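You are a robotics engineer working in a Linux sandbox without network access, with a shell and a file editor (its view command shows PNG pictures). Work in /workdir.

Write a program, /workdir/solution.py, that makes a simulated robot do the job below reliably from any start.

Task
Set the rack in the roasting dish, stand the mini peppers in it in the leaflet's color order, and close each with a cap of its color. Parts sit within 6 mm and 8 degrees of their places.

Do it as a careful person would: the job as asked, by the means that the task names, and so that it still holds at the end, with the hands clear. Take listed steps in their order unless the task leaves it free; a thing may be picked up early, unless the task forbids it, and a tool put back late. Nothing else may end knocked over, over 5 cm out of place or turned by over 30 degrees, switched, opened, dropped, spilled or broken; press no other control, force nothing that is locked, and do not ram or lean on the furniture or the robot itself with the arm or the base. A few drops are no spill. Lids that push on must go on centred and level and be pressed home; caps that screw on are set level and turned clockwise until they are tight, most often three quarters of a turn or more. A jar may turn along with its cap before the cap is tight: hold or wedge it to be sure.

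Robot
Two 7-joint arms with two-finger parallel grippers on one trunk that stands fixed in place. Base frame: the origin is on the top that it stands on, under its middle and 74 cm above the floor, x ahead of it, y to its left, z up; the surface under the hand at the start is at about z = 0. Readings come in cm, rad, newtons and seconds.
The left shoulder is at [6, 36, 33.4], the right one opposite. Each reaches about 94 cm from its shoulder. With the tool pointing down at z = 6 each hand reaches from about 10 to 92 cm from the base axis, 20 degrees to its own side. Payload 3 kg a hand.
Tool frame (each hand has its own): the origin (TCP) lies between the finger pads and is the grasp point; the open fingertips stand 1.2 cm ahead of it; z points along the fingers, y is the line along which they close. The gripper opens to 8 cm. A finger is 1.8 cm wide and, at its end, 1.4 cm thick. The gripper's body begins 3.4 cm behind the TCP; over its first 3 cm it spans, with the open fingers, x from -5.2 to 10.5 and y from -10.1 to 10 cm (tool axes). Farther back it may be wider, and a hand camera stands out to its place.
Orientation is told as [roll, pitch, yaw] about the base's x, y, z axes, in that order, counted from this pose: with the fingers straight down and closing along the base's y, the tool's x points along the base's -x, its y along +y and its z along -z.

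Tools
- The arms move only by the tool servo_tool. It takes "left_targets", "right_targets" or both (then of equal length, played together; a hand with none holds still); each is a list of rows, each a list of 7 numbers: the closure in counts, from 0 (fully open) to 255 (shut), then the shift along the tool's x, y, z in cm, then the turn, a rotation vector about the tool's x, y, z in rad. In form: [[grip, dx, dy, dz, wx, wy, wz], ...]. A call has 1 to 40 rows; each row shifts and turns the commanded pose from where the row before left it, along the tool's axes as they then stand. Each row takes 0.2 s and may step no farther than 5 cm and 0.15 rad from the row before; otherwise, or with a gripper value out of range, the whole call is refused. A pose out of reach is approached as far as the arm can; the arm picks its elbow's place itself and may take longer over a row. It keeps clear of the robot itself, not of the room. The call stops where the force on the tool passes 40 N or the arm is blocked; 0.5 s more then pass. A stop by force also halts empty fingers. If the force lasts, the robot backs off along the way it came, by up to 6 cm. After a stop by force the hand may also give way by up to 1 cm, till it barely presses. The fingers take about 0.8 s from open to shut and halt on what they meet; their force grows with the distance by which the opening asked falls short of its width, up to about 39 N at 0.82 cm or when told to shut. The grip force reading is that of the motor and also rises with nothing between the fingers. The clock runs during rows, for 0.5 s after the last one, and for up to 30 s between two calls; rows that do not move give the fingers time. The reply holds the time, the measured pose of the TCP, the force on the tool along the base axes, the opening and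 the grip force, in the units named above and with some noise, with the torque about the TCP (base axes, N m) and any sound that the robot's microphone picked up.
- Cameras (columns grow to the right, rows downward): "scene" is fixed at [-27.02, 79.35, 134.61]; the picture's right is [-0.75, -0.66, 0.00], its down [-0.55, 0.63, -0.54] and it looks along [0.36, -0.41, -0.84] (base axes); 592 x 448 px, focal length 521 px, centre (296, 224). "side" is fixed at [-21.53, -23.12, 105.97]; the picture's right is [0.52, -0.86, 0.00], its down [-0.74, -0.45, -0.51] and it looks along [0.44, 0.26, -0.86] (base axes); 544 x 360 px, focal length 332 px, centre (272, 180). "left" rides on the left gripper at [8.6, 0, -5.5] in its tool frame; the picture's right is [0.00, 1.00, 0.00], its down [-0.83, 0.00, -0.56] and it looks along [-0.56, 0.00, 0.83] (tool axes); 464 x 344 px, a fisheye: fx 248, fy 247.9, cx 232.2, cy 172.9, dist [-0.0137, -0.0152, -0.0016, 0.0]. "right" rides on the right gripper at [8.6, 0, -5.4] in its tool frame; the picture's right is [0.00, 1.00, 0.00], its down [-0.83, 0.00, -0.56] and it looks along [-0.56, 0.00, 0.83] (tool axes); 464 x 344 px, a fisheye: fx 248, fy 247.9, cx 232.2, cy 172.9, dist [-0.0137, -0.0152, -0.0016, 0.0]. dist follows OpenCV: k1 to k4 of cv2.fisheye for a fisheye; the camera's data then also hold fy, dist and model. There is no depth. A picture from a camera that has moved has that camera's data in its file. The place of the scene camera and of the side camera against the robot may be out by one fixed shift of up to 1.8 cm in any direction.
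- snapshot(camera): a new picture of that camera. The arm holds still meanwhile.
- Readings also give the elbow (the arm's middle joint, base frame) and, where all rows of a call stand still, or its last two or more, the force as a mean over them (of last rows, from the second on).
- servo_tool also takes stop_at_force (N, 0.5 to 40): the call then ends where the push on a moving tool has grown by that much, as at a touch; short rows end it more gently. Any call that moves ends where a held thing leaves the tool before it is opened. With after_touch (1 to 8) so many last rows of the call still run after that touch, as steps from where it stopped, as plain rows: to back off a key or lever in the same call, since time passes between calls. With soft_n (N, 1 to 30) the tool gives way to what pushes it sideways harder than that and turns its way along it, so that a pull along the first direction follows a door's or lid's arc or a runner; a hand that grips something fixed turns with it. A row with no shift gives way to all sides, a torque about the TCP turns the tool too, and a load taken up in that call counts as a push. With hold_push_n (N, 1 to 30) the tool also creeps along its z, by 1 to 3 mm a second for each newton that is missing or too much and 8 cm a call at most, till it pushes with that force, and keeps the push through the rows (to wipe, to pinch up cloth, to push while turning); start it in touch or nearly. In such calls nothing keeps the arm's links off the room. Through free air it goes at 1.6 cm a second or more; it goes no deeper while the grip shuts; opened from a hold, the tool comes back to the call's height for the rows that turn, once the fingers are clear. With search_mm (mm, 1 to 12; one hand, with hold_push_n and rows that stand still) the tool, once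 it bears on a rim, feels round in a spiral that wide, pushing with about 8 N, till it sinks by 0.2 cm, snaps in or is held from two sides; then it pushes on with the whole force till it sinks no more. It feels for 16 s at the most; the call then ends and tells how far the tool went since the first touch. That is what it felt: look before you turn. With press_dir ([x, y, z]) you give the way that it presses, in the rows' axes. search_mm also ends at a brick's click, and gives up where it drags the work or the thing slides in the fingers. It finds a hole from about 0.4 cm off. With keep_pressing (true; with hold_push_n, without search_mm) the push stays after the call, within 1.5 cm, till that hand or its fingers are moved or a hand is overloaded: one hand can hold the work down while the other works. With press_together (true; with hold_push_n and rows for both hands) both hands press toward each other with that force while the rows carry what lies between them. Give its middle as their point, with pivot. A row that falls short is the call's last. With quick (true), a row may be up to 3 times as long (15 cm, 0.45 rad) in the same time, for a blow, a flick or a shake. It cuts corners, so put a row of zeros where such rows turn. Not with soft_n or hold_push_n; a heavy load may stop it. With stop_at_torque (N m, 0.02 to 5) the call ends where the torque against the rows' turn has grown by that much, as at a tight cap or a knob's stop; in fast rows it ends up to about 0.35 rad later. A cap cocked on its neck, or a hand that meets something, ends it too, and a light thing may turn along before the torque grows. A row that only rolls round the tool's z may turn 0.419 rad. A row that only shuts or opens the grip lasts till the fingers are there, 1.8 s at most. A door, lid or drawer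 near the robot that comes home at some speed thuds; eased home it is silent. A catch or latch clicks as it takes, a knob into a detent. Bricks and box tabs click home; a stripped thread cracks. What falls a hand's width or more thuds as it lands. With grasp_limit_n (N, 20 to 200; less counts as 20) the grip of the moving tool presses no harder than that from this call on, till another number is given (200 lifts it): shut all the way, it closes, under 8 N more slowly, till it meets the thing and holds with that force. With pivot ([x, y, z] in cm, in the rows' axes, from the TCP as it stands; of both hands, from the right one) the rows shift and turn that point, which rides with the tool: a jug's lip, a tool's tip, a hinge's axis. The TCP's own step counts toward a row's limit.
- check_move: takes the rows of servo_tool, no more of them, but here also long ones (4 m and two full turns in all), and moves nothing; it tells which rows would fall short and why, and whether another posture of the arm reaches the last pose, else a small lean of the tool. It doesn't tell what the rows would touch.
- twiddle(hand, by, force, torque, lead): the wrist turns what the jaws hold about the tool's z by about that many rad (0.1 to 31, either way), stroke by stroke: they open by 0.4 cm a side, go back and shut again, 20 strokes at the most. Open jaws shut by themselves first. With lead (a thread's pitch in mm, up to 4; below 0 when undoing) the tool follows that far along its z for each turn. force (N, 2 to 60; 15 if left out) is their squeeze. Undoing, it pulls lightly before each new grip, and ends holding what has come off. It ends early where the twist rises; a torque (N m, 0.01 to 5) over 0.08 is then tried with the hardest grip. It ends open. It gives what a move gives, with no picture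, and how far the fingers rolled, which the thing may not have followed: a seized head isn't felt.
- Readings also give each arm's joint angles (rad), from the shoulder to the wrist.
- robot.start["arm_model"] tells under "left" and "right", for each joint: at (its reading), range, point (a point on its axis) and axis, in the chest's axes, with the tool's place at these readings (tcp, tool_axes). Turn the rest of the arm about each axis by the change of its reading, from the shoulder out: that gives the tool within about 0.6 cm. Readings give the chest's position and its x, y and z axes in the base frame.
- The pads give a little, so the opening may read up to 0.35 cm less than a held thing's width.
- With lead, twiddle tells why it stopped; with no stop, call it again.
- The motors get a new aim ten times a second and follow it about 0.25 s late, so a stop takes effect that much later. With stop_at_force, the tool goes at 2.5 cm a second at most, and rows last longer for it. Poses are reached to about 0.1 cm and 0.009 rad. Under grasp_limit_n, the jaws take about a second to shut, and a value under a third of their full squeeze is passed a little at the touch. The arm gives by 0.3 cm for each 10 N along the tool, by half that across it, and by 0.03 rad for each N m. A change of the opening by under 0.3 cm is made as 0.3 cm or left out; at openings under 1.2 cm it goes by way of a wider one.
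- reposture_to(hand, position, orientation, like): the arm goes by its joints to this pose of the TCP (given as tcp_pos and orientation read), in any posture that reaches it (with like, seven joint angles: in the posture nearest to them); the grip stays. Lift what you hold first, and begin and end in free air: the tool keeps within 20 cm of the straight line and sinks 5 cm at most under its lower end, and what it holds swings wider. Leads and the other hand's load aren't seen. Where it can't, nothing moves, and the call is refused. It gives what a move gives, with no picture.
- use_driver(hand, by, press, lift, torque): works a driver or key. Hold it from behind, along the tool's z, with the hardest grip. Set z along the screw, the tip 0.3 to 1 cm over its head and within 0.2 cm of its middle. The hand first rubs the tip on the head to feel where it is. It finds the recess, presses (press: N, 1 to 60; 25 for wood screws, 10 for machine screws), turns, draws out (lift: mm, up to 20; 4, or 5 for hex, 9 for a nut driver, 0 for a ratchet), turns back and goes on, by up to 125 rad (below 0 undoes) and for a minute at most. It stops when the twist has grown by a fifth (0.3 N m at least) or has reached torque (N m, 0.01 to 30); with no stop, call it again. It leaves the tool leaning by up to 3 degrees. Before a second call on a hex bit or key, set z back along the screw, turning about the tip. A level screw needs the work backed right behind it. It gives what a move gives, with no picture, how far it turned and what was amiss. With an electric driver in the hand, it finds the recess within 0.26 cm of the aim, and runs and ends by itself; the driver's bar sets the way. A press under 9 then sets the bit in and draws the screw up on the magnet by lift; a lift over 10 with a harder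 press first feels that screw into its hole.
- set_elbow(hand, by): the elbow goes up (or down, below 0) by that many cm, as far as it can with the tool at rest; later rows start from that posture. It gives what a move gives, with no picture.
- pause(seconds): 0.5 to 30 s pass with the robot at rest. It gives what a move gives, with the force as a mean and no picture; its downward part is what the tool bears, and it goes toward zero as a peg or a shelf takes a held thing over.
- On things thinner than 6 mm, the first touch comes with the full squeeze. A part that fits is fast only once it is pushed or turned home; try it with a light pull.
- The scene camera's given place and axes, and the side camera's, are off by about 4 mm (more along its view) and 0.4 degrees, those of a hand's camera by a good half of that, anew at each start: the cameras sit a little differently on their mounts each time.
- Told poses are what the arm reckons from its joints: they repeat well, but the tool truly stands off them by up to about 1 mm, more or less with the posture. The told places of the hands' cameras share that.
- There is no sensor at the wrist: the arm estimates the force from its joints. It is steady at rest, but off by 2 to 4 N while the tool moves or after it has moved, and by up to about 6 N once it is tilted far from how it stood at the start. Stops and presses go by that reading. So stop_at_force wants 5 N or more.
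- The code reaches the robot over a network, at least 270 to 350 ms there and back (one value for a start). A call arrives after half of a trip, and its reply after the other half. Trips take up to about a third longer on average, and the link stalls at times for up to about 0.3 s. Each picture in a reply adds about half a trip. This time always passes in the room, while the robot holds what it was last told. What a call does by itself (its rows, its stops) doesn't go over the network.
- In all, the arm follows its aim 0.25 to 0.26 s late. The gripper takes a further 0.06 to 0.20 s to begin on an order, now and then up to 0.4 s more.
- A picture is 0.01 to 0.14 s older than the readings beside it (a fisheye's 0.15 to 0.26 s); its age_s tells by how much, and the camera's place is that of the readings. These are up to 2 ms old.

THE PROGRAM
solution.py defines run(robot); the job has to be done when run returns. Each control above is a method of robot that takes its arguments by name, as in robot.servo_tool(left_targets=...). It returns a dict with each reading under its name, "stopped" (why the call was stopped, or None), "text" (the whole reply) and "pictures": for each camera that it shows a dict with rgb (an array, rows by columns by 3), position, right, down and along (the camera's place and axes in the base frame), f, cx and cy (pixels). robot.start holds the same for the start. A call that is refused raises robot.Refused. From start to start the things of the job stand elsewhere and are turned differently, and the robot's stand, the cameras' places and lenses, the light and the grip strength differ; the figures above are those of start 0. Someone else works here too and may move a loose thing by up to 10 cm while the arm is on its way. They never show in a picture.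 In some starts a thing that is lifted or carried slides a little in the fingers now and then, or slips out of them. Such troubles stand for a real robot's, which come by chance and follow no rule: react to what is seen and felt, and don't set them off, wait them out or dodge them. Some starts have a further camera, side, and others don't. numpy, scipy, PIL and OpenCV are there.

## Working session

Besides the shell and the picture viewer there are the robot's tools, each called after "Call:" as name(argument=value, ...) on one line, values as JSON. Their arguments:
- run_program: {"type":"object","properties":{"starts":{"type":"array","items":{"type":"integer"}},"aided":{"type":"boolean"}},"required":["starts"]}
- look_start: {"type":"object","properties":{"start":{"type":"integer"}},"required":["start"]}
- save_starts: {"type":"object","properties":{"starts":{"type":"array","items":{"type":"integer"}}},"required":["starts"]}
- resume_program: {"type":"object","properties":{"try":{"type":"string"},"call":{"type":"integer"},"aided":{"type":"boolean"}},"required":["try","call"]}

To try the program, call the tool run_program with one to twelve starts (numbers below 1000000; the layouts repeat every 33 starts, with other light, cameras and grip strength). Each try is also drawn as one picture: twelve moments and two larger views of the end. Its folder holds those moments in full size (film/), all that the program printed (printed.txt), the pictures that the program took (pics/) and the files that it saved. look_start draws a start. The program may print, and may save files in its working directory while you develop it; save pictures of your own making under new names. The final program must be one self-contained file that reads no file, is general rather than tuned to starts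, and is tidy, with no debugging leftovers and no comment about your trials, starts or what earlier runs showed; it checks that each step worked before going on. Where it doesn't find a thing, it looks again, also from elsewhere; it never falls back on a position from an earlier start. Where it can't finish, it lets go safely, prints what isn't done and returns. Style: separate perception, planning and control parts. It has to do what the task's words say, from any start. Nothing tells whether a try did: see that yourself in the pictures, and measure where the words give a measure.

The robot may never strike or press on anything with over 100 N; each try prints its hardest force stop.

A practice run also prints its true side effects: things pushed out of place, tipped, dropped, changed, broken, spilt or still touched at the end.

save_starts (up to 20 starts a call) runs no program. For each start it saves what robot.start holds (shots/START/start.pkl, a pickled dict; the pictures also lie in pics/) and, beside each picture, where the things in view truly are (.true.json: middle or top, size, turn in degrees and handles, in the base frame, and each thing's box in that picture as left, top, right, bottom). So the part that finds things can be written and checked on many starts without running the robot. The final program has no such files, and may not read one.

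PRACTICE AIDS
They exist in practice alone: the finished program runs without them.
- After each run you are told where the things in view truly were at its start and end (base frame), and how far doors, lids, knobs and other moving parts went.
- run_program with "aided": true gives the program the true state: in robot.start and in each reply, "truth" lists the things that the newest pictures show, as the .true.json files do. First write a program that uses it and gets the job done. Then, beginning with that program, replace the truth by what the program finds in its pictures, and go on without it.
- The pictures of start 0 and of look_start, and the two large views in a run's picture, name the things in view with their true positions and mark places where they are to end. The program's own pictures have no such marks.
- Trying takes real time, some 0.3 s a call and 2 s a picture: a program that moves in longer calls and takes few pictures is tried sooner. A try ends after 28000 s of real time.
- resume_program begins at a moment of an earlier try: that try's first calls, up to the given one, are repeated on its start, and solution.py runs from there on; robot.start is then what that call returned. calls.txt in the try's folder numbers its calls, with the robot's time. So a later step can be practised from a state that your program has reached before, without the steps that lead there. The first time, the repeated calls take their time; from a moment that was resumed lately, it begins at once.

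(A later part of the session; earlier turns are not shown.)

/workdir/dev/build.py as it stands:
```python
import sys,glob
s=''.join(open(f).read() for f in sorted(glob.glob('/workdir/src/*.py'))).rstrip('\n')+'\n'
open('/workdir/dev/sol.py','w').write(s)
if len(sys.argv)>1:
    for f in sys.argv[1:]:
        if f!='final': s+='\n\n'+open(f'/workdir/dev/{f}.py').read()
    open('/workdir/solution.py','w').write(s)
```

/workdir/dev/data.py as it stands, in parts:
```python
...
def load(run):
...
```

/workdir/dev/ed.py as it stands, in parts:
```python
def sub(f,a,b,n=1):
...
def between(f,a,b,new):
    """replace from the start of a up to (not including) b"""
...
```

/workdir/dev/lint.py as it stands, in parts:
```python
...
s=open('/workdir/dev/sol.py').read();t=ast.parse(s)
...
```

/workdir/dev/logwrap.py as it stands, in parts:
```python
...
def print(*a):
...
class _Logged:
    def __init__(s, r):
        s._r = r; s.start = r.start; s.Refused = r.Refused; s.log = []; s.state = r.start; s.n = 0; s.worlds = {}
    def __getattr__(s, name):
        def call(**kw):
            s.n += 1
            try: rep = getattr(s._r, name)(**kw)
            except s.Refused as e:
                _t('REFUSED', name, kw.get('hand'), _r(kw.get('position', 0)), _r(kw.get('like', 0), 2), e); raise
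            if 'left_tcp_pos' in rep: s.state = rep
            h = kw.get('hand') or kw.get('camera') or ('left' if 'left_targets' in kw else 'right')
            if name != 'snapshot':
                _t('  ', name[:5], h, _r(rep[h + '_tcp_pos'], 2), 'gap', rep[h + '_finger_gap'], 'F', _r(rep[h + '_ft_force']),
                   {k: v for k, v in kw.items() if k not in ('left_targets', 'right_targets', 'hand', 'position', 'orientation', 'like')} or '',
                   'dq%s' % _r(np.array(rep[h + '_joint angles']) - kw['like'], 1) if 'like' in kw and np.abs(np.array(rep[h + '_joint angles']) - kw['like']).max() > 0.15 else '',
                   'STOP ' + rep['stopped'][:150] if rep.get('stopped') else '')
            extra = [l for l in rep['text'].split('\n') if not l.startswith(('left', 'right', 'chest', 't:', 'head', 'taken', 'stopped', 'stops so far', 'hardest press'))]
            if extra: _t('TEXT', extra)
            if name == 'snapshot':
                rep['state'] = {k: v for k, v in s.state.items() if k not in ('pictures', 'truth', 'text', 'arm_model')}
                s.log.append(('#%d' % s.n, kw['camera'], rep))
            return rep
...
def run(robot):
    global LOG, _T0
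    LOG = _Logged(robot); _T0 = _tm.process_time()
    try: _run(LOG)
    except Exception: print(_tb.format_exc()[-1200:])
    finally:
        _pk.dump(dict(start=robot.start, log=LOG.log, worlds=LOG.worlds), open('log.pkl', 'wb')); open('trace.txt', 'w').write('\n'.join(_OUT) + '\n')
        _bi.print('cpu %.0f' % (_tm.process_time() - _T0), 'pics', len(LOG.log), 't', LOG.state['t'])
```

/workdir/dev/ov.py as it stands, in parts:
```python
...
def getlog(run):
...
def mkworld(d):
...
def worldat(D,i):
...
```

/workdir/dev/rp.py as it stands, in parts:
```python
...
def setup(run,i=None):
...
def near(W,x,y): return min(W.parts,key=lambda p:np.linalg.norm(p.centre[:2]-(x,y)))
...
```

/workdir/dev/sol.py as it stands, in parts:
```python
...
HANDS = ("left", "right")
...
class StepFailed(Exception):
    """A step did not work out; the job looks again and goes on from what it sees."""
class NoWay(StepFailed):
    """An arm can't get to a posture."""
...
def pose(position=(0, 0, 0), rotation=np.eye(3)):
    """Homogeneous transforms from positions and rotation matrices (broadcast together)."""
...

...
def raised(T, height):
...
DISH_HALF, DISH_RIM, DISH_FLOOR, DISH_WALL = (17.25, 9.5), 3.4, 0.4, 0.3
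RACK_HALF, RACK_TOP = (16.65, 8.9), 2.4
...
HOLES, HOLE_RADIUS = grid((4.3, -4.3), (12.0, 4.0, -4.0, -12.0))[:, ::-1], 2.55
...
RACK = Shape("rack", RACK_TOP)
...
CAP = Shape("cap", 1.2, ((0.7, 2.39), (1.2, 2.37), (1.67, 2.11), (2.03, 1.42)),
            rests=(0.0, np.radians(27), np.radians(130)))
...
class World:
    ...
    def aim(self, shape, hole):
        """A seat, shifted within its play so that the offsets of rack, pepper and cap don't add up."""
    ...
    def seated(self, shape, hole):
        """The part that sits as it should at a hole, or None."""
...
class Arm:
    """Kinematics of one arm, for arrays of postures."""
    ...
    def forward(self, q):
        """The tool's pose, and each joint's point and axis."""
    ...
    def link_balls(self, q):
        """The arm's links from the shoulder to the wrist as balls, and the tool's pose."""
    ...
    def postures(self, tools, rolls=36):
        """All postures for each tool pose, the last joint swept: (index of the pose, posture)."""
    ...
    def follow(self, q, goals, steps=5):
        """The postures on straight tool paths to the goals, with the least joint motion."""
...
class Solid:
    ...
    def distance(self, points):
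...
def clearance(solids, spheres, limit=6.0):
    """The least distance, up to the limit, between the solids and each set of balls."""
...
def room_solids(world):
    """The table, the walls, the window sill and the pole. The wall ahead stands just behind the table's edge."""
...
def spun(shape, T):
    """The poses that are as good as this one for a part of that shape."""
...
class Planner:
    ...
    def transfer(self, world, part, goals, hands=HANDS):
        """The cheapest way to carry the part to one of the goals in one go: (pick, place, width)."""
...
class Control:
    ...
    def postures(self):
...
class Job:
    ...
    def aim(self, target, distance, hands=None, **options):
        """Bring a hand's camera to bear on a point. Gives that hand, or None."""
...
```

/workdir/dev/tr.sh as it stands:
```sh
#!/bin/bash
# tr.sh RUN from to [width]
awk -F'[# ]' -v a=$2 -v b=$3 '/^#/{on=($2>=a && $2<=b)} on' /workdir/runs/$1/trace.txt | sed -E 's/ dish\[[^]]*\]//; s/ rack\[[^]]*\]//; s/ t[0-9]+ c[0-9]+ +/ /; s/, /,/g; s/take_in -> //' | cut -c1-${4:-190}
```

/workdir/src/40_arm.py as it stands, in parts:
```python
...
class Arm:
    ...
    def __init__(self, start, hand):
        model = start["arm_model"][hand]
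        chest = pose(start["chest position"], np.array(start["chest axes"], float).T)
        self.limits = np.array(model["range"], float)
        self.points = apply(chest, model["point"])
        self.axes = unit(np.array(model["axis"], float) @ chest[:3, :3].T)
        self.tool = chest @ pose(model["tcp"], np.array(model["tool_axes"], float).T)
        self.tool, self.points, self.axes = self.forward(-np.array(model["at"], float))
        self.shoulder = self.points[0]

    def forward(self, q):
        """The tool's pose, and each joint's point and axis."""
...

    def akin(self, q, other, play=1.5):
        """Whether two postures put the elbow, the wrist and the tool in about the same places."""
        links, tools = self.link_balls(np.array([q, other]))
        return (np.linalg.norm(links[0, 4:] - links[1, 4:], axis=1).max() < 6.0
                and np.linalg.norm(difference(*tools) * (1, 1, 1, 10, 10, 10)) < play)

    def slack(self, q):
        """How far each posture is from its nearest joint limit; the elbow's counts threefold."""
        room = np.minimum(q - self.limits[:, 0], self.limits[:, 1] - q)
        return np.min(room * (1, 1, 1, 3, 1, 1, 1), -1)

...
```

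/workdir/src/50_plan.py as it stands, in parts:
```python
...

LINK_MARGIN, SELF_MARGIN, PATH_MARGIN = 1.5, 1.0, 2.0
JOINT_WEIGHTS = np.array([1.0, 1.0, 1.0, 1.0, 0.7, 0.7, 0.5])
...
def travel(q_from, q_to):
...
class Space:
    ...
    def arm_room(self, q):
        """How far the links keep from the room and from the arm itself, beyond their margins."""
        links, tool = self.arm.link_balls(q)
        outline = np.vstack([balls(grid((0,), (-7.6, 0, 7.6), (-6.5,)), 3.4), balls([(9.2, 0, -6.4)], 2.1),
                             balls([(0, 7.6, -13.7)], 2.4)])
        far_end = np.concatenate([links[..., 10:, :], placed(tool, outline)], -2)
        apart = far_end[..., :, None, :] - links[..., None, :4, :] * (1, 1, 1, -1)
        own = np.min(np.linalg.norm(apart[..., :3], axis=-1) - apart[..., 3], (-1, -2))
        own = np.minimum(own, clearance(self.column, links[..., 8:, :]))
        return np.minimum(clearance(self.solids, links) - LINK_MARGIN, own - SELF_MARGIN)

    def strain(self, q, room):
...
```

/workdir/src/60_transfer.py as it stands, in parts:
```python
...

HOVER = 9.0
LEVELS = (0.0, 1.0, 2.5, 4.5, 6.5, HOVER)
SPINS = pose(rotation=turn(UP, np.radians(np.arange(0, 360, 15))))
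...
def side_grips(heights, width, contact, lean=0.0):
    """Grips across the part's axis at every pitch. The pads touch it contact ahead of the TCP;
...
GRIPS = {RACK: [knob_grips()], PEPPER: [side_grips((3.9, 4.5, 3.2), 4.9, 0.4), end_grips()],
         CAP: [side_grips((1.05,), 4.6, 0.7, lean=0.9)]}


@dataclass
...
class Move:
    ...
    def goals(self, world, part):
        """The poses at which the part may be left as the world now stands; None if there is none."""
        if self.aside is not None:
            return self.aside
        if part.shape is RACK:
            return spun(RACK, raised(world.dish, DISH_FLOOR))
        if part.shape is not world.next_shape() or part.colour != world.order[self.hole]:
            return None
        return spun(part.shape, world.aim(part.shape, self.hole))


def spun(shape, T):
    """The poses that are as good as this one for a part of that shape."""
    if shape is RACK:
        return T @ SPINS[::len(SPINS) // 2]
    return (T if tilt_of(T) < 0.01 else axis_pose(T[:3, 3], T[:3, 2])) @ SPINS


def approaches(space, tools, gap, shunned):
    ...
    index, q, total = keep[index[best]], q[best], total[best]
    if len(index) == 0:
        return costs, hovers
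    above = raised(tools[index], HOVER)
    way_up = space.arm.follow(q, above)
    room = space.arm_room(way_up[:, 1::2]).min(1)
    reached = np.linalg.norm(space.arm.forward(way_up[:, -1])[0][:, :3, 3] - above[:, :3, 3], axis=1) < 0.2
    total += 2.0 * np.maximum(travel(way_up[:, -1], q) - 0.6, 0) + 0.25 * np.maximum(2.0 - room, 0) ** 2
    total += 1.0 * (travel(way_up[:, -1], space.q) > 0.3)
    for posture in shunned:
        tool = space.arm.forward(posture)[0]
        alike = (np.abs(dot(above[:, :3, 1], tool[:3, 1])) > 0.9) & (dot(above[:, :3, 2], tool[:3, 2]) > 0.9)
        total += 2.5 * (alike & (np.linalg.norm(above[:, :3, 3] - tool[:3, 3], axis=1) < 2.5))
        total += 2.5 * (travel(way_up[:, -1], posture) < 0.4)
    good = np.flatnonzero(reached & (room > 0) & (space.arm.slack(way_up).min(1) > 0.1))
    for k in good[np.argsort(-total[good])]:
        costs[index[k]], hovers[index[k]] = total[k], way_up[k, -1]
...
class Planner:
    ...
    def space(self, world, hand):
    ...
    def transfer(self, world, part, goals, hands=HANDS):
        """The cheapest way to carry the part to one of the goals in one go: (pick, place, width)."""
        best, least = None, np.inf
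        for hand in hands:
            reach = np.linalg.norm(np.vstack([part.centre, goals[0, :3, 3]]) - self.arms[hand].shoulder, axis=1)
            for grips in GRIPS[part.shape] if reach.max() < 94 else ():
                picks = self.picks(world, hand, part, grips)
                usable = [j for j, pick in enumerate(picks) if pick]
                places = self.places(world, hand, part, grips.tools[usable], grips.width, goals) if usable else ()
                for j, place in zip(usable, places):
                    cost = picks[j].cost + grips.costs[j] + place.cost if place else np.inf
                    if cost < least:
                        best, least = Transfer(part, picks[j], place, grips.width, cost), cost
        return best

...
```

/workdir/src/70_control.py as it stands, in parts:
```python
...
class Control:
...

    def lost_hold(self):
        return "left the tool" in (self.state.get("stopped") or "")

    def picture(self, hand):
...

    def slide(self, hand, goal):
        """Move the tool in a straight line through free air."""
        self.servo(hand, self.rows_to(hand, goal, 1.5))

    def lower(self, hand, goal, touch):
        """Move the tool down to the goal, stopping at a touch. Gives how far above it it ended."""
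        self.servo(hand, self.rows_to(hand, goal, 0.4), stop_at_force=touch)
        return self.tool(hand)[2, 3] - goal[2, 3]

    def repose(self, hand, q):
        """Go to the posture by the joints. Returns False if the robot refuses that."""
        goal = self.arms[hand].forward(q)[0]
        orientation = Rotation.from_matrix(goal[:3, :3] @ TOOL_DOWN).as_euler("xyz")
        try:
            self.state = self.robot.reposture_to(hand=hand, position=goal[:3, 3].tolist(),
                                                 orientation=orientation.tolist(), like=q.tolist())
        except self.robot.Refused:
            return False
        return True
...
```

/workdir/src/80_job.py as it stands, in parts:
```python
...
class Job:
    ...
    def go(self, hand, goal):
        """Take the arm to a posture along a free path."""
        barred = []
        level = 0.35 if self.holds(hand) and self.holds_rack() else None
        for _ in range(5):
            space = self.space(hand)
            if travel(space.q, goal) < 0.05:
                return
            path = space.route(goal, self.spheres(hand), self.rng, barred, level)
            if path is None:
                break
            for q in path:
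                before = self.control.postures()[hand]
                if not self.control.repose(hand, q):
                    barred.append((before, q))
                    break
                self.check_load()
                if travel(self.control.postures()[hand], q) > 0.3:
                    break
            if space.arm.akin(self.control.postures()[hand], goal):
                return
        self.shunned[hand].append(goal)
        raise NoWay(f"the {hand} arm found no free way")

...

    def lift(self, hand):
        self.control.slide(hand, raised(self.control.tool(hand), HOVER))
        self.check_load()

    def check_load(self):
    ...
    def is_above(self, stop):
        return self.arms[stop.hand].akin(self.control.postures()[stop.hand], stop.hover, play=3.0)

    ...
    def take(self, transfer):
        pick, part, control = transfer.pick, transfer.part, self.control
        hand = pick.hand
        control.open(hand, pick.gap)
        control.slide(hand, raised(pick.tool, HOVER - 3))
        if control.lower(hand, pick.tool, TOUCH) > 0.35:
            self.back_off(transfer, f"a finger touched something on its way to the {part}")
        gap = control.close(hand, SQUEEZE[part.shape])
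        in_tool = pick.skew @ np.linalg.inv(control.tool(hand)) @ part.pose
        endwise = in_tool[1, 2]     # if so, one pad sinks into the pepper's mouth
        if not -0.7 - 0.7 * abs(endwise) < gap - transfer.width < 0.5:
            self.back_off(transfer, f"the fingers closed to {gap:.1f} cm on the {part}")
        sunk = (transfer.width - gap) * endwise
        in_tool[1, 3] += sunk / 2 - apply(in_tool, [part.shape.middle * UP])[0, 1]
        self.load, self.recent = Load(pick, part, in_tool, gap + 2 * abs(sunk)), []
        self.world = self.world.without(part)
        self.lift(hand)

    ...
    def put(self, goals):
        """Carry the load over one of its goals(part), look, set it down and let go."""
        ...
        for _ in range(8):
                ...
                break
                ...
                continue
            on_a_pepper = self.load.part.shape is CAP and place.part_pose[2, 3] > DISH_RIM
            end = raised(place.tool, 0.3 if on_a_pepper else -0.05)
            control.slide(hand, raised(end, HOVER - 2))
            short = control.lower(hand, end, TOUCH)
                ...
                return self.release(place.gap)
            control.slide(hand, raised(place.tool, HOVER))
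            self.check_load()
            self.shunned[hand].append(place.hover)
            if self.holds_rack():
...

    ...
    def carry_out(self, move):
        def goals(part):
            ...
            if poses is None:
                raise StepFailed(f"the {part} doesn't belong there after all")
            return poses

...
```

```bash
cd /workdir && export OMP_NUM_THREADS=1 && python3 dev/build.py && cat > dev/q.py <<'E'
import sys;sys.path.insert(0,'/workdir/dev')
from rp import *
for run,i,tcps in (('016_start7',41,[(46.58,-30.25,11.91),(45.41,-30.13,9.35),(46.66,-30.29,2.83),(46.24,-30.34,9.48)]),('016_start3',22,[(45.35,-38.84,12.15),(46.46,-36.53,13.4)])):
    D=getlog(run);W=mkworld(worldat(D,i));st=D['log'][i][2]['state']
    arm=S.Arm(D['start'],'right');q=np.array(st['right_joint angles']);T=arm.forward(q)[0]
    print(run,'corner',W.corner)
    for t in tcps:
        G=T.copy();G[:3,3]=t
        qq=arm.follow(q[None],G[None])[0,-1]
        L,tool=arm.link_balls(qq)
        sill=S.room_solids(W)[3]
        d=sill.distance(L[:,:3])-L[:,3]
        print(t,d[8:],'wall',(S.room_solids(W)[1].distance(L[:,:3])-L[:,3]).min().round(1));print(L[10:].round(1).tolist())
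E
python3 dev/q.py
```

```text
016_start7 corner [ 72.68 -52.47]
(46.58, -30.25, 11.91) [21.52 15.67  7.55  7.79  2.23 -1.64] wall 4.9
[[53.4, -20.9, 32.4, 6.0], [53.8, -27.8, 33.1, 5.4], [59.2, -28.1, 25.9, 5.4], [62.9, -27.5, 30.0, 5.6]]
(45.41, -30.13, 9.35) [20.81 15.56  8.62  8.81  3.42 -0.47] wall 6.0
[[52.3, -20.7, 29.8, 6.0], [52.7, -27.7, 30.5, 5.4], [58.1, -28.0, 23.4, 5.4], [61.7, -27.4, 27.4, 5.6]]
(46.66, -30.29, 2.83) [16.19 12.7   7.2   7.57  5.01 -0.62] wall 4.8
[[53.7, -20.5, 23.1, 6.0], [53.9, -27.5, 23.9, 5.4], [59.3, -28.2, 16.8, 5.4], [63.0, -27.6, 20.9, 5.6]]
(46.24, -30.34, 9.48) [20.21 14.83  7.76  7.98  2.59 -1.3 ] wall 5.2
[[53.1, -20.9, 29.9, 6.0], [53.5, -27.8, 30.6, 5.4], [58.9, -28.2, 23.5, 5.4], [62.6, -27.6, 27.5, 5.6]]
016_start3 corner [ 73.61 -58.29]
(45.35, -38.84, 12.15) [20.05 13.84  5.77  7.43  2.91 -1.38] wall 5.1
[[56.1, -34.3, 32.6, 6.0], [55.0, -41.2, 32.3, 5.4], [59.5, -41.6, 24.5, 5.4], [63.6, -42.4, 28.1, 5.6]]
(46.46, -36.53, 13.4) [20.3  13.92  5.16  6.57  1.8  -2.49] wall 4.0
[[57.1, -32.3, 34.0, 6.0], [56.1, -39.2, 33.5, 5.4], [60.6, -39.3, 25.8, 5.4], [64.7, -40.1, 29.4, 5.6]]
```

```bash
cd /workdir && for k in cap pepper; do echo $k; cat runs/01[3-6]*/trace.txt | awk -v k=$k '/ take /{w=($6==k)} /grasp_limit_n/ && w{for(i=1;i<=NF;i++) if($i=="gap") printf "%.1f\n",$(i+1)}' | sort | uniq -c | tr '\n' ';'; echo; done; bash dev/tr.sh 016_start10 212 228 200; bash dev/tr.sh 015_start28 340 356 200
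```

```text
cap
     26 4.4;     69 4.5;      2 4.6;      1 4.8;
pepper
      1 0.1;      5 4.6;     26 4.7;    111 4.8;     10 4.9;      1 5.0;
#212 servo left [25.65,22.77,14.51] gap 4.55 F [0.9,-0.4,0.8]   
#213 servo left [25.71,22.74,7.51] gap 4.55 F [0.1,0.4,4.4] {'stop_at_force': 8.0}  
#213 release green cap c[25.84,22.82,6.83] tilt0 s0.95 v1
#214 servo left [25.71,22.73,7.51] gap 5.75 F [1.0,1.3,0.4]   
#215 servo left [25.66,22.68,16.49] gap 5.75 F [0.9,-0.6,-1.5]   
#216 pic53 9P 8C
#216 next_move -> red cap hole 3 cost 4.3
#217 repos left [41.58,63.14,11.79] gap 5.75 F [0.3,-1.6,0.2]   
#218 servo left [41.61,63.13,11.79] gap 6.95 F [0.7,-1.5,0.5]   
#219 pic54 9P 8C
#220 repos left [41.52,63.13,11.77] gap 6.95 F [1.6,-0.9,-1.6]   
#221 pic55 9P 8C
#222 repos left [41.6,63.12,11.78] gap 6.95 F [0.3,-0.6,0.4]   
#223 pic56 9P 8C
#224 repos left [41.61,63.08,11.89] gap 6.95 F [0.6,0.0,-0.9]   
#225 pic57 9P 8C
#225 PRINT Trying again: no steady way to take the red cap was found.
#225 next_move -> red cap hole 3 cost 2.9
#226 repos left [41.63,63.13,11.89] gap 6.95 F [1.1,0.2,-0.2]   
#227 pic58 9P 8C
#228 repos left [41.66,63.1,11.85] gap 6.95 F [-0.7,1.2,-0.4]   
#340 pic76 9P 8C
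#340 take orange cap c[52.14,50.66,1.59] tilt28 s0.85 v3 | left tcp[52.3,50.8,2.5] z[0.55,-0.48,-0.68] cost4.6 | left tcp[30.0,10.7,7.4] z[-0.25,0.91,-0.34] cost4.6
#341 servo left [52.25,50.93,11.66] gap 5.96 F [0.2,-2.3,-2.9]   
#342 servo left [52.29,50.83,8.47] gap 5.96 F [0.3,-1.7,-1.7]   
#343 servo left [52.28,50.82,2.61] gap 5.96 F [0.2,-0.8,-0.9] {'stop_at_force': 8.0}  
#344 servo left [52.28,50.82,2.61] gap 4.45 F [0.0,-0.8,-0.7] {'grasp_limit_n': 20}  
#345 servo left [52.26,50.86,11.6] gap 4.45 F [0.5,-3.8,-2.6]   
#345 plan_place -> left tcp[30.0,10.7,7.5] z[-0.25,0.91,-0.34] cost4.6
#346 REFUSED reposture_to left [36.1,49.3,47.1] [-1.47,-0.27,0.84,1.91,0.23,2.26,0.9] it found no way there; nothing moved
#347 REFUSED reposture_to left [20.0,41.1,37.8] [-1.69,-0.41,0.89,2.56,0.27,2.47,0.77] it found no way there; nothing moved
#348 repos left [19.89,53.17,24.85] gap 4.45 F [0.1,-4.6,-3.5]   
#349 repos left [30.06,10.72,40.45] gap 4.45 F [-0.4,1.1,3.6]   
#350 repos left [30.09,10.71,16.49] gap 4.45 F [-1.0,0.4,6.1]   
#351 pic77 9P 7C LOAD orange cap c[30.0,11.3,15.46] tilt4 s0.90 v1 intool[-1.91,0.04,1.25]
#351 plan_place -> None
#351 PRINT Trying again: the orange cap could not be set down there.
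#351 plan_place -> None
#351 plan_place -> None
#351 plan_place -> None
#351 plan_place -> None
#351 plan_place -> None
#351 plan_place -> left tcp[28.1,-10.2,3.8] z[-0.64,0.38,-0.67] cost2.9
#351 plan_place -> left tcp[28.1,-10.2,3.8] z[-0.64,0.38,-0.67] cost2.9
#352 repos left [28.04,-10.17,12.83] gap 4.45 F [-2.1,-0.8,1.6]   
#353 pic78 9P 7C LOAD orange cap c[28.07,-10.03,11.58] tilt25 s0.89 v1 intool[-2.05,0.06,1.21]
#353 plan_place -> left tcp[28.0,-10.1,3.9] z[-0.63,0.38,-0.67] cost1.6
#354 servo left [28.01,-10.15,10.81] gap 4.45 F [-0.7,-1.1,2.7]   
#355 servo left [27.92,-10.16,4.02] gap 4.45 F [-1.9,-0.6,2.7] {'stop_at_force': 8.0}  
#355 release orange cap c[27.96,-10.02,2.77] tilt26 s0.89 v1
#356 servo left [27.92,-10.16,4.03] gap 5.65 F [-1.8,-0.8,2.9]   
```

```bash
cd /workdir && export OMP_NUM_THREADS=1 && cat > dev/q.py <<'E'
import sys;sys.path.insert(0,'/workdir/dev')
from rp import *
run='016_start10'
for i in (54,55,56,57,58):
    W,P=setup(run,i);p=near(W,41.6,63.1)
    q=P.postures['left'];T=P.arms['left'].forward(q)[0]
    t=P.transfer(W,p,S.spun(S.CAP,W.aim(S.CAP,3)),['left'])
    print(i,p.centre,p.pose[:3,2],'now z',T[:3,2],'y',T[:3,1],q)
    print('     plan z',t.pick.tool[:3,2],'y',t.pick.tool[:3,1],t.pick.hover,round(t.pick.cost,2),round(t.place.cost,2))
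E
python3 dev/q.py
```

```text
54 [41.59 63.17  2.21] [-0.    0.03  1.  ] now z [-0.24 -0.22 -0.94] y [-0.61  0.79 -0.03] [-1.75  0.52  1.08  2.31 -0.51  1.    0.37]
     plan z [-0.14 -0.34 -0.93] y [-0.91  0.41 -0.02] [-1.75  0.47  1.02  2.33 -0.28  0.93  0.65] 0.65 2.38
55 [41.59 63.13  2.22] [0.04 0.02 1.  ] now z [-0.14 -0.34 -0.93] y [-0.91  0.4  -0.01] [-1.73  0.46  1.01  2.33 -0.27  0.93  0.65]
     plan z [-0.3  -0.24 -0.92] y [-0.65  0.76  0.01] [-1.65  0.49  0.99  2.27 -0.44  1.06  0.39] 0.79 2.36
56 [41.64 63.12  2.24] [ 0.05 -0.02  1.  ] now z [-0.3  -0.24 -0.92] y [-0.65  0.76  0.01] [-1.61  0.47  0.95  2.27 -0.41  1.05  0.37]
     plan z [-0.38 -0.06 -0.92] y [-0.23  0.97  0.03] [-1.57  0.46  0.97  2.28 -0.6   1.08  0.08] 0.96 2.31
57 [41.65 63.14  2.25] [ 0.04 -0.02  1.  ] now z [-0.38 -0.06 -0.92] y [-0.23  0.97  0.03] [-1.53  0.43  0.93  2.28 -0.57  1.07  0.06]
     plan z [-0.37  0.08 -0.93] y [0.19 0.98 0.01] [-1.54  0.4   0.97  2.34 -0.72  1.02 -0.23] 0.78 2.26
58 [41.65 63.15  2.21] [ 0.04 -0.02  1.  ] now z [-0.37  0.08 -0.93] y [0.19 0.98 0.01] [-1.58  0.43  1.01  2.33 -0.75  1.03 -0.21]
     plan z [-0.33  0.19 -0.92] y [0.51 0.86 0.  ] [-1.6   0.4   1.04  2.39 -0.87  0.97 -0.43] 0.81 2.29
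```

```bash
cd /workdir && grep -n "difference" src/*.py && cat > dev/x.py <<'E'
import sys;sys.path.insert(0,'/workdir/dev')
from ed import *
f='src/40_arm.py'
between(f,'    def akin(self','    def slack(self','''    def akin(self, q, other, play=1.5):
        """Whether postures put the elbow, the wrist and the tool about where another one does."""
        (links, tools), (other_links, tool) = self.link_balls(q), self.link_balls(other)
        shift = np.linalg.norm(tools[..., :3, 3] - tool[:3, 3], axis=-1)
        angle = np.linalg.norm(tools[..., :3, :3] - tool[:3, :3], axis=(-1, -2)) / np.sqrt(2)
        apart = np.linalg.norm(links - other_links, axis=-1)[..., 4:].max(-1)
        return (apart < 6.0) & (np.hypot(shift, 10 * angle) < play)

''')
sub(f,'''        self.shoulder = self.points[0]
''','''        self.shoulder = self.points[0]
        self.bumps = []     # its link balls at each moment when it met something unforeseen
''')
f='src/50_plan.py'
sub(f,'''        return np.minimum(clearance(self.solids, links) - LINK_MARGIN, own - SELF_MARGIN)
''','''        room = np.minimum(clearance(self.solids, links) - LINK_MARGIN, own - SELF_MARGIN)
        for bump in self.arm.bumps:
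            room = np.minimum(room, np.linalg.norm(links - bump, axis=-1)[..., 10:].max(-1) - BUMP_MARGIN)
        return room
''')
sub(f,'LINK_MARGIN, SELF_MARGIN, PATH_MARGIN = 1.5, 1.0, 2.0','LINK_MARGIN, SELF_MARGIN, PATH_MARGIN, BUMP_MARGIN = 1.5, 1.0, 2.0, 6.0')
sub(f,'"""How far the links keep from the room and from the arm itself, beyond their margins."""','"""How far the links keep from the room, the arm itself and its bumps, beyond their margins."""')
f='src/60_transfer.py'
sub(f,'total += 1.0 * (travel(way_up[:, -1], space.q) > 0.3)','total += 1.0 * ~space.arm.akin(way_up[:, -1], space.q, HOVER_PLAY)')
sub(f,'HOVER = 9.0\n','HOVER, HOVER_PLAY = 9.0, 3.0\n')
sub(f,'''         CAP: [side_grips((1.05,), 4.6, 0.7, lean=0.9)]}
''','''         CAP: [side_grips((1.05,), 4.6, 0.7, lean=0.9)]}
HIGH_CAP_GRIPS = [side_grips((1.45,), 4.6, 0.7, lean=0.9)]      # they keep off the pepper under a cap
''')
sub(f,'''        best, least = None, np.inf
        for hand in hands:
            reach = np.linalg.norm(np.vstack([part.centre, goals[0, :3, 3]]) - self.arms[hand].shoulder, axis=1)
            for grips in GRIPS[part.shape] if reach.max() < 94 else ():''','''        best, least = None, np.inf
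        ways = HIGH_CAP_GRIPS if on_a_pepper(part.shape, part.pose) else GRIPS[part.shape]
        for hand in hands:
            reach = np.linalg.norm(np.vstack([part.centre, goals[0, :3, 3]]) - self.arms[hand].shoulder, axis=1)
            for grips in ways if reach.max() < 94 else ():''')
sub(f,'''def spun(shape, T):''','''def on_a_pepper(shape, T):
    return shape is CAP and T[2, 3] > DISH_FLOOR + RACK_TOP + 1.0


def spun(shape, T):''')
sub(f,'''        if self.aside is not None:
            return self.aside
        if part.shape is RACK:
            return spun(RACK, raised(world.dish, DISH_FLOOR))
''','''        if part.shape is RACK:
            return spun(RACK, raised(world.dish, DISH_FLOOR))
        if any(part is world.seated(part.shape, hole) for hole in range(len(HOLES))):
            return None
        if self.aside is not None:
            return self.aside
''')
f='src/70_control.py'
sub(f,'''    def lost_hold(self):
        return "left the tool" in (self.state.get("stopped") or "")
''','''    def stopped_by(self, *reasons):
        return any(reason in (self.state.get("stopped") or "") for reason in reasons)

    def lost_hold(self):
        return self.stopped_by("left the tool")

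    def bumped(self):
        return self.stopped_by("passed its limit", "was blocked")
''')
f='src/80_job.py'
sub(f,'''                    break
                self.check_load()
                if travel''','''                    break
                self.check_move(hand, before)
                if travel''')
sub(f,'''    def lift(self, hand):
        self.control.slide(hand, raised(self.control.tool(hand), HOVER))
        self.check_load()
''','''    def slide(self, hand, goal):
        before = self.control.postures()[hand]
        self.control.slide(hand, goal)
        self.check_move(hand, before)

    def lift(self, hand):
        self.slide(hand, raised(self.control.tool(hand), HOVER))

    def check_move(self, hand, before):
        """After a bump, go back to where the move began and keep away from there."""
        bumped, arm = self.control.bumped(), self.arms[hand]
        if bumped:
            arm.bumps.append(arm.link_balls(self.control.postures()[hand])[0])
            self.control.repose(hand, before)
        self.check_load()
        if bumped:
            raise NoWay(f"the {hand} arm met something")
''')
sub(f,'stop.hover, play=3.0)','stop.hover, HOVER_PLAY)')
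sub(f,'        control.slide(hand, raised(pick.tool, HOVER - 3))','        self.slide(hand, raised(pick.tool, HOVER - 3))')
sub(f,'''            on_a_pepper = self.load.part.shape is CAP and place.part_pose[2, 3] > DISH_RIM
            end = raised(place.tool, 0.3 if on_a_pepper else -0.05)
            control.slide(hand, raised(end, HOVER - 2))''','''            end = raised(place.tool, 0.3 if on_a_pepper(self.load.part.shape, place.part_pose) else -0.05)
            self.slide(hand, raised(end, HOVER - 2))''')
sub(f,'''            control.slide(hand, raised(place.tool, HOVER))
            self.check_load()
''','''            self.slide(hand, raised(place.tool, HOVER))
''')
sub(f,'''raise StepFailed(f"the {part} doesn't belong there after all")''','''raise StepFailed(f"the {part} need not go there after all")''')
f='dev/logwrap.py'
sub(f,"            if 'left_tcp_pos' in rep: s.state = rep\n","            if 'left_tcp_pos' in rep: s.state = rep; s.qs[s.n] = {h: rep[h + '_joint angles'] for h in HANDS}\n")
sub(f,"s.worlds = {}","s.worlds = {}; s.qs = {}")
sub(f,"worlds=LOG.worlds)","worlds=LOG.worlds, qs=LOG.qs)")
E
python3 dev/x.py && grep -n "difference" src/*.py; python3 dev/build.py logwrap && python3 dev/lint.py
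```

```text
src/20_view.py:157:def difference(T, start):
src/20_view.py:177:                                    stiffness, difference(anchor(T), T), reach))
src/25_things.py:176:        pull = np.r_[difference(np.eye(4), mount), np.zeros(6 * len(things))]
src/35_eyes.py:72:    return np.linalg.norm(difference(T, other) * (1, 1, 1, 15, 15, 15))
src/40_arm.py:73:                and np.linalg.norm(difference(*tools) * (1, 1, 1, 10, 10, 10)) < play)
src/20_view.py:157:def difference(T, start):
src/20_view.py:177:                                    stiffness, difference(anchor(T), T), reach))
src/25_things.py:176:        pull = np.r_[difference(np.eye(4), mount), np.zeros(6 * len(things))]
src/35_eyes.py:72:    return np.linalg.norm(difference(T, other) * (1, 1, 1, 15, 15, 15))
undefined set()
unused []
long [] lines 2374
```

Call:
run_program(starts=[5,7,8,11,12,13], aided=true)

```text
start 5: the program ran to its end; ended at 662 s after 325 calls; force stops 0; side effects: none; picture: runs/017_start5/film.png
truly, at the start (base frame, cm): cream roasting dish middle [26.9, 23.0, 1.7], turned -92.0 degrees; steel pepper rack middle [22.0, 65.8, 2.5], turned -80.0 degrees; red mini pepper middle [11.7, -17.8, 2.8], turned 164.0 degrees; red pepper cap middle [47.7, 59.6, 2.9], turned -89.0 degrees; yellow mini pepper middle [28.0, -4.6, 3.8], turned -64.0 degrees; yellow pepper cap middle [39.3, 48.3, 2.9], turned -4.0 degrees; green mini pepper middle [31.4, -30.0, 3.8], turned 83.0 degrees; green pepper cap middle [38.6, 79.3, 2.9], turned 74.0 degrees; orange mini pepper middle [19.7, -11.6, 3.8], turned 7.0 degrees; orange pepper cap middle [47.6, 67.4, 2.9], turned 31.0 degrees; orange mini pepper middle [28.2, -12.6, 3.8], turned 11.0 degrees; orange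 pepper cap middle [49.7, 51.9, 2.9], turned 136.0 degrees; green mini pepper middle [10.9, -3.9, 2.8], turned -27.0 degrees; green pepper cap middle [39.8, 59.5, 2.9], turned 111.0 degrees; yellow mini pepper middle [18.2, -32.2, 3.8], turned -39.0 degrees; yellow pepper cap middle [50.2, 78.7, 2.9], turned 125.0 degrees
truly, at the end (base frame, cm): cream roasting dish middle [26.9, 23.0, 1.7], turned -92.0 degrees; steel pepper rack middle [26.9, 23.0, 2.9], turned -92.0 degrees; red mini pepper middle [31.3, 35.1, 3.2], turned 129.0 degrees; red pepper cap middle [22.3, 11.3, 7.3], turned -170.0 degrees; yellow mini pepper middle [22.4, 19.1, 3.2], turned -35.0 degrees; yellow pepper cap middle [22.4, 19.3, 7.3], turned -89.0 degrees; green mini pepper middle [22.6, 27.3, 3.2], turned 41.0 degrees; green pepper cap middle [22.7, 27.3, 7.3], turned -41.0 degrees; orange mini pepper middle [23.0, 35.3, 3.2], turned -68.0 degrees; orange pepper cap middle [30.8, 11.1, 7.3], turned -66.0 degrees; orange mini pepper middle [30.8, 10.9, 3.2], turned -6.0 degrees; orange pepper cap middle [22.9, 35.4, 7.3], turned -6.0 degrees; green mini pepper middle [31.1, 19.0, 3.2], turned 1.0 degrees; green pepper cap middle [31.0, 19.0, 7.3], turned 20.0 degrees; yellow mini pepper middle [31.3, 27.0, 3.2], turned -48.0 degrees; yellow pepper cap middle [31.4, 27.0, 7.3], turned 32.0 degrees
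#325 The job is done.
cpu 75 pics 74 t 661.7

start 7: the program ran to its end; ended at 729 s after 341 calls; force stops 0; side effects: none; picture: runs/017_start7/film.png
truly, at the start (base frame, cm): cream roasting dish middle [31.6, 22.9, 1.7], turned -92.0 degrees; steel pepper rack middle [27.4, 66.5, 2.5], turned -85.0 degrees; red mini pepper middle [23.9, -13.4, 3.8], turned -57.0 degrees; red pepper cap middle [51.9, 59.6, 2.9], turned -90.0 degrees; yellow mini pepper middle [38.1, -4.6, 3.8], turned 91.0 degrees; yellow pepper cap middle [47.6, 52.2, 2.9], turned 166.0 degrees; green mini pepper middle [45.5, -30.6, 2.3], turned -82.0 degrees; green pepper cap middle [44.0, 75.2, 2.9], turned -10.0 degrees; orange mini pepper middle [14.8, -22.1, 2.3], turned -79.0 degrees; orange pepper cap middle [55.6, 66.4, 2.9], turned -99.0 degrees; orange mini pepper middle [34.7, -15.0, 3.8], turned 10.0 degrees; orange pepper cap middle [57.8, 50.9, 2.1], turned 38.0 degrees; green mini pepper middle [18.9, -4.8, 2.8], turned -17.0 degrees; green pepper cap middle [44.0, 59.6, 2.9], turned 110.0 degrees; yellow mini pepper middle [31.2, -32.5, 3.8], turned 19.0 degrees; yellow pepper cap middle [57.5, 81.2, 2.1], turned -117.0 degrees
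truly, at the end (base frame, cm): cream roasting dish middle [31.6, 22.9, 1.7], turned -92.0 degrees; steel pepper rack middle [31.7, 22.9, 2.9], turned -92.0 degrees; red mini pepper middle [27.0, 11.0, 3.2], turned -51.0 degrees; red pepper cap middle [27.0, 11.2, 7.3], turned -130.0 degrees; yellow mini pepper middle [36.2, 26.8, 3.2], turned 140.0 degrees; yellow pepper cap middle [36.2, 26.9, 7.3], turned -166.0 degrees; green mini pepper middle [36.0, 19.0, 3.2], turned -116.0 degrees; green pepper cap middle [35.9, 19.1, 7.3], turned -77.0 degrees; orange mini pepper middle [35.7, 10.9, 3.2], turned -168.0 degrees; orange pepper cap middle [27.5, 35.1, 7.3], turned -175.0 degrees; orange mini pepper middle [27.6, 35.0, 3.2], turned -37.0 degrees; orange pepper cap middle [35.5, 11.0, 7.3], turned -103.0 degrees; green mini pepper middle [27.4, 27.0, 3.2], turned -31.0 degrees; green pepper cap middle [27.5, 27.0, 7.3], turned 59.0 degrees; yellow mini pepper middle [27.2, 19.1, 3.2], turned 67.0 degrees; yellow pepper cap middle [27.2, 19.2, 7.3], turned 82.0 degrees
#130 Trying again: a finger touched something on its way to the red pepper.
#341 The job is done.
cpu 83 pics 78 t 729.0

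start 8: the program ran to its end; ended at 661 s after 303 calls; force stops 0; side effects: none; picture: runs/017_start8/film.png
truly, at the start (base frame, cm): cream roasting dish middle [32.4, 17.9, 1.7], turned -87.0 degrees; steel pepper rack middle [27.3, 62.3, 2.5], turned -88.0 degrees; red mini pepper middle [15.0, -16.5, 2.8], turned 53.0 degrees; red pepper cap middle [51.9, 54.6, 2.9], turned -90.0 degrees; yellow mini pepper middle [33.1, -8.3, 3.8], turned -36.0 degrees; yellow pepper cap middle [44.0, 46.9, 2.9], turned -50.0 degrees; green mini pepper middle [37.4, -36.5, 3.8], turned 72.0 degrees; green pepper cap middle [42.4, 71.9, 2.9], turned -24.0 degrees; orange mini pepper middle [24.6, -23.5, 3.8], turned -173.0 degrees; orange pepper cap middle [54.1, 62.1, 2.9], turned 156.0 degrees; orange mini pepper middle [33.5, -18.1, 3.8], turned 11.0 degrees; orange pepper cap middle [54.6, 44.1, 2.9], turned -100.0 degrees; green mini pepper middle [21.7, -7.9, 3.8], turned -15.0 degrees; green pepper cap middle [44.0, 54.6, 2.9], turned 110.0 degrees; yellow mini pepper middle [22.6, -37.8, 3.8], turned -63.0 degrees; yellow pepper cap middle [51.2, 73.0, 2.9], turned 27.0 degrees
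truly, at the end (base frame, cm): cream roasting dish middle [32.4, 17.9, 1.7], turned -87.0 degrees; steel pepper rack middle [32.4, 17.8, 2.9], turned -87.0 degrees; red mini pepper middle [28.9, 5.6, 3.2], turned 81.0 degrees; red pepper cap middle [36.1, 30.0, 7.3], turned -116.0 degrees; yellow mini pepper middle [36.3, 22.2, 3.2], turned 33.0 degrees; yellow pepper cap middle [28.2, 13.6, 7.3], turned -25.0 degrees; green mini pepper middle [27.7, 21.6, 3.2], turned 81.0 degrees; green pepper cap middle [36.7, 14.2, 7.3], turned -139.0 degrees; orange mini pepper middle [27.3, 29.2, 3.2], turned 114.0 degrees; orange pepper cap middle [27.2, 29.4, 7.3], turned 21.0 degrees; orange mini pepper middle [37.6, 6.1, 3.2], turned 34.0 degrees; orange pepper cap middle [37.4, 6.2, 7.3], turned 128.0 degrees; green mini pepper middle [36.8, 14.2, 3.2], turned 33.0 degrees; green pepper cap middle [27.7, 21.6, 7.3], turned 44.0 degrees; yellow mini pepper middle [28.2, 13.6, 3.2], turned -93.0 degrees; yellow pepper cap middle [36.4, 22.1, 7.3], turned -88.0 degrees
#130 Trying again: a finger touched something on its way to the green pepper.
#303 The job is done.
cpu 73 pics 72 t 661.2

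start 11: the program ran to its end; ended at 681 s after 321 calls; force stops 0; side effects: none; picture: runs/017_start11/film.png
truly, at the start (base frame, cm): cream roasting dish middle [31.9, 19.1, 1.7], turned -95.0 degrees; steel pepper rack middle [27.5, 60.1, 2.5], turned -88.0 degrees; red mini pepper middle [23.7, -16.3, 3.8], turned -12.0 degrees; red pepper cap middle [52.9, 54.7, 2.9], turned -163.0 degrees; yellow mini pepper middle [35.2, -7.3, 3.8], turned -117.0 degrees; yellow pepper cap middle [44.0, 46.9, 2.9], turned -50.0 degrees; green mini pepper middle [45.1, -38.4, 2.3], turned 94.0 degrees; green pepper cap middle [46.8, 70.7, 2.9], turned -50.0 degrees; orange mini pepper middle [24.7, -26.5, 3.8], turned -15.0 degrees; orange pepper cap middle [54.6, 65.0, 2.9], turned 11.0 degrees; orange mini pepper middle [33.3, -18.5, 3.8], turned 10.0 degrees; orange pepper cap middle [52.0, 45.1, 2.9], turned 162.0 degrees; green mini pepper middle [20.1, -7.7, 3.8], turned 109.0 degrees; green pepper cap middle [44.0, 54.6, 2.9], turned 110.0 degrees; yellow mini pepper middle [20.0, -41.7, 2.8], turned -148.0 degrees; yellow pepper cap middle [57.8, 76.1, 2.1], turned 77.0 degrees
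truly, at the end (base frame, cm): cream roasting dish middle [31.9, 19.1, 1.7], turned -95.0 degrees; steel pepper rack middle [32.0, 19.1, 2.9], turned -95.0 degrees; red mini pepper middle [37.2, 30.8, 3.2], turned -1.0 degrees; red pepper cap middle [26.7, 7.4, 7.3], turned 101.0 degrees; yellow mini pepper middle [36.6, 22.8, 3.2], turned -69.0 degrees; yellow pepper cap middle [36.4, 22.8, 7.3], turned -75.0 degrees; green mini pepper middle [35.9, 14.6, 3.2], turned 129.0 degrees; green pepper cap middle [35.8, 14.8, 7.3], turned -60.0 degrees; orange mini pepper middle [28.7, 31.4, 3.2], turned -59.0 degrees; orange pepper cap middle [35.3, 6.7, 7.3], turned -139.0 degrees; orange mini pepper middle [35.3, 6.8, 3.2], turned 18.0 degrees; orange pepper cap middle [28.7, 31.6, 7.3], turned 88.0 degrees; green mini pepper middle [28.0, 23.6, 3.2], turned 164.0 degrees; green pepper cap middle [28.1, 23.5, 7.3], turned -11.0 degrees; yellow mini pepper middle [27.1, 15.3, 3.2], turned -159.0 degrees; yellow pepper cap middle [27.2, 15.4, 7.3], turned -104.0 degrees
#219 Trying again: the yellow cap is not where it was.
#321 The job is done.
cpu 72 pics 76 t 680.4

start 12: the program ran to its end; ended at 841 s after 400 calls; force stops 0; side effects: none; picture: runs/017_start12/film.png
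truly, at the start (base frame, cm): cream roasting dish middle [31.4, 15.9, 1.7], turned -89.0 degrees; steel pepper rack middle [27.5, 56.1, 2.5], turned -84.0 degrees; red mini pepper middle [17.3, -8.1, 2.8], turned -91.0 degrees; red pepper cap middle [52.9, 53.5, 2.9], turned -91.0 degrees; yellow mini pepper middle [28.4, -8.8, 3.8], turned 6.0 degrees; yellow pepper cap middle [44.8, 46.0, 2.9], turned -51.0 degrees; green mini pepper middle [35.0, -46.1, 2.3], turned -174.0 degrees; green pepper cap middle [45.4, 69.3, 2.9], turned -11.0 degrees; orange mini pepper middle [24.7, -26.5, 3.8], turned -15.0 degrees; orange pepper cap middle [55.4, 62.6, 2.9], turned -92.0 degrees; orange mini pepper middle [37.0, -18.3, 3.8], turned 10.0 degrees; orange pepper cap middle [52.7, 45.8, 2.9], turned 69.0 degrees; green mini pepper middle [16.1, -22.2, 2.8], turned -62.0 degrees; green pepper cap middle [45.0, 53.7, 2.9], turned 109.0 degrees; yellow mini pepper middle [21.4, -36.6, 3.8], turned 21.0 degrees; yellow pepper cap middle [55.9, 75.2, 2.1], turned -56.0 degrees
truly, at the end (base frame, cm): cream roasting dish middle [31.4, 15.9, 1.7], turned -89.0 degrees; steel pepper rack middle [31.4, 16.0, 2.9], turned -89.0 degrees; red mini pepper middle [27.1, 4.0, 3.2], turned -105.0 degrees; red pepper cap middle [27.1, 3.9, 7.3], turned -178.0 degrees; yellow mini pepper middle [35.7, 20.1, 3.2], turned 46.0 degrees; yellow pepper cap middle [27.1, 11.9, 7.3], turned -136.0 degrees; green mini pepper middle [35.7, 11.9, 3.2], turned 10.0 degrees; green pepper cap middle [26.9, 19.9, 7.3], turned -85.0 degrees; orange mini pepper middle [26.9, 27.7, 3.2], turned -66.0 degrees; orange pepper cap middle [26.9, 27.8, 7.3], turned 156.0 degrees; orange mini pepper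 middle [35.9, 4.1, 3.2], turned 67.0 degrees; orange pepper cap middle [35.9, 4.0, 7.3], turned -26.0 degrees; green mini pepper middle [26.9, 20.0, 3.2], turned -128.0 degrees; green pepper cap middle [35.5, 12.0, 7.3], turned 106.0 degrees; yellow mini pepper middle [27.0, 11.8, 3.2], turned 2.0 degrees; yellow pepper cap middle [35.7, 20.1, 7.3], turned 141.0 degrees
#203 Trying again: the orange pepper could not be set down there.
#216 Trying again: the red pepper need not go there after all.
#400 The job is done.
cpu 99 pics 101 t 840.5

start 13: the program ran to its end; ended at 730 s after 352 calls; force stops 0; side effects: none; picture: runs/017_start13/film.png
truly, at the start (base frame, cm): cream roasting dish middle [27.3, 24.8, 1.7], turned -89.0 degrees; steel pepper rack middle [22.7, 64.0, 2.5], turned -87.0 degrees; red mini pepper middle [15.9, -2.3, 3.8], turned 20.0 degrees; red pepper cap middle [46.9, 59.6, 2.9], turned -90.0 degrees; yellow mini pepper middle [24.0, -3.9, 3.8], turned 164.0 degrees; yellow pepper cap middle [38.2, 50.7, 2.9], turned 123.0 degrees; green mini pepper middle [39.5, -34.9, 2.3], turned -96.0 degrees; green pepper cap middle [38.1, 81.4, 2.1], turned 122.0 degrees; orange mini pepper middle [20.1, -21.5, 3.8], turned -15.0 degrees; orange pepper cap middle [46.9, 69.2, 2.9], turned 21.0 degrees; orange mini pepper middle [40.7, -11.1, 2.3], turned -91.0 degrees; orange pepper cap middle [52.6, 50.8, 2.3], turned -23.0 degrees; green mini pepper middle [11.0, -15.6, 2.8], turned -159.0 degrees; green pepper cap middle [39.0, 59.6, 2.9], turned 110.0 degrees; yellow mini pepper middle [20.1, -29.5, 3.8], turned 60.0 degrees; yellow pepper cap middle [52.6, 79.1, 2.3], turned -76.0 degrees
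truly, at the end (base frame, cm): cream roasting dish middle [27.3, 24.8, 1.7], turned -89.0 degrees; steel pepper rack middle [27.3, 24.8, 2.9], turned -89.0 degrees; red mini pepper middle [23.0, 12.7, 3.2], turned -5.0 degrees; red pepper cap middle [23.1, 12.9, 7.3], turned -52.0 degrees; yellow mini pepper middle [23.1, 20.7, 3.2], turned 172.0 degrees; yellow pepper cap middle [31.6, 28.7, 7.3], turned 12.0 degrees; green mini pepper middle [31.8, 21.1, 3.2], turned 54.0 degrees; green pepper cap middle [23.0, 28.8, 7.3], turned 179.0 degrees; orange mini pepper middle [23.0, 37.0, 3.2], turned -146.0 degrees; orange pepper cap middle [22.9, 36.8, 7.3], turned -53.0 degrees; orange mini pepper middle [31.9, 13.0, 3.2], turned -68.0 degrees; orange pepper cap middle [32.0, 13.0, 7.3], turned 179.0 degrees; green mini pepper middle [23.1, 28.9, 3.2], turned 104.0 degrees; green pepper cap middle [31.8, 20.9, 7.3], turned 171.0 degrees; yellow mini pepper middle [31.5, 28.7, 3.2], turned 61.0 degrees; yellow pepper cap middle [23.1, 20.8, 7.3], turned 78.0 degrees
#261 Trying again: a finger touched something on its way to the yellow cap.
#321 Trying again: the left arm met something.
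#352 The job is done.
cpu 72 pics 82 t 730.0
```

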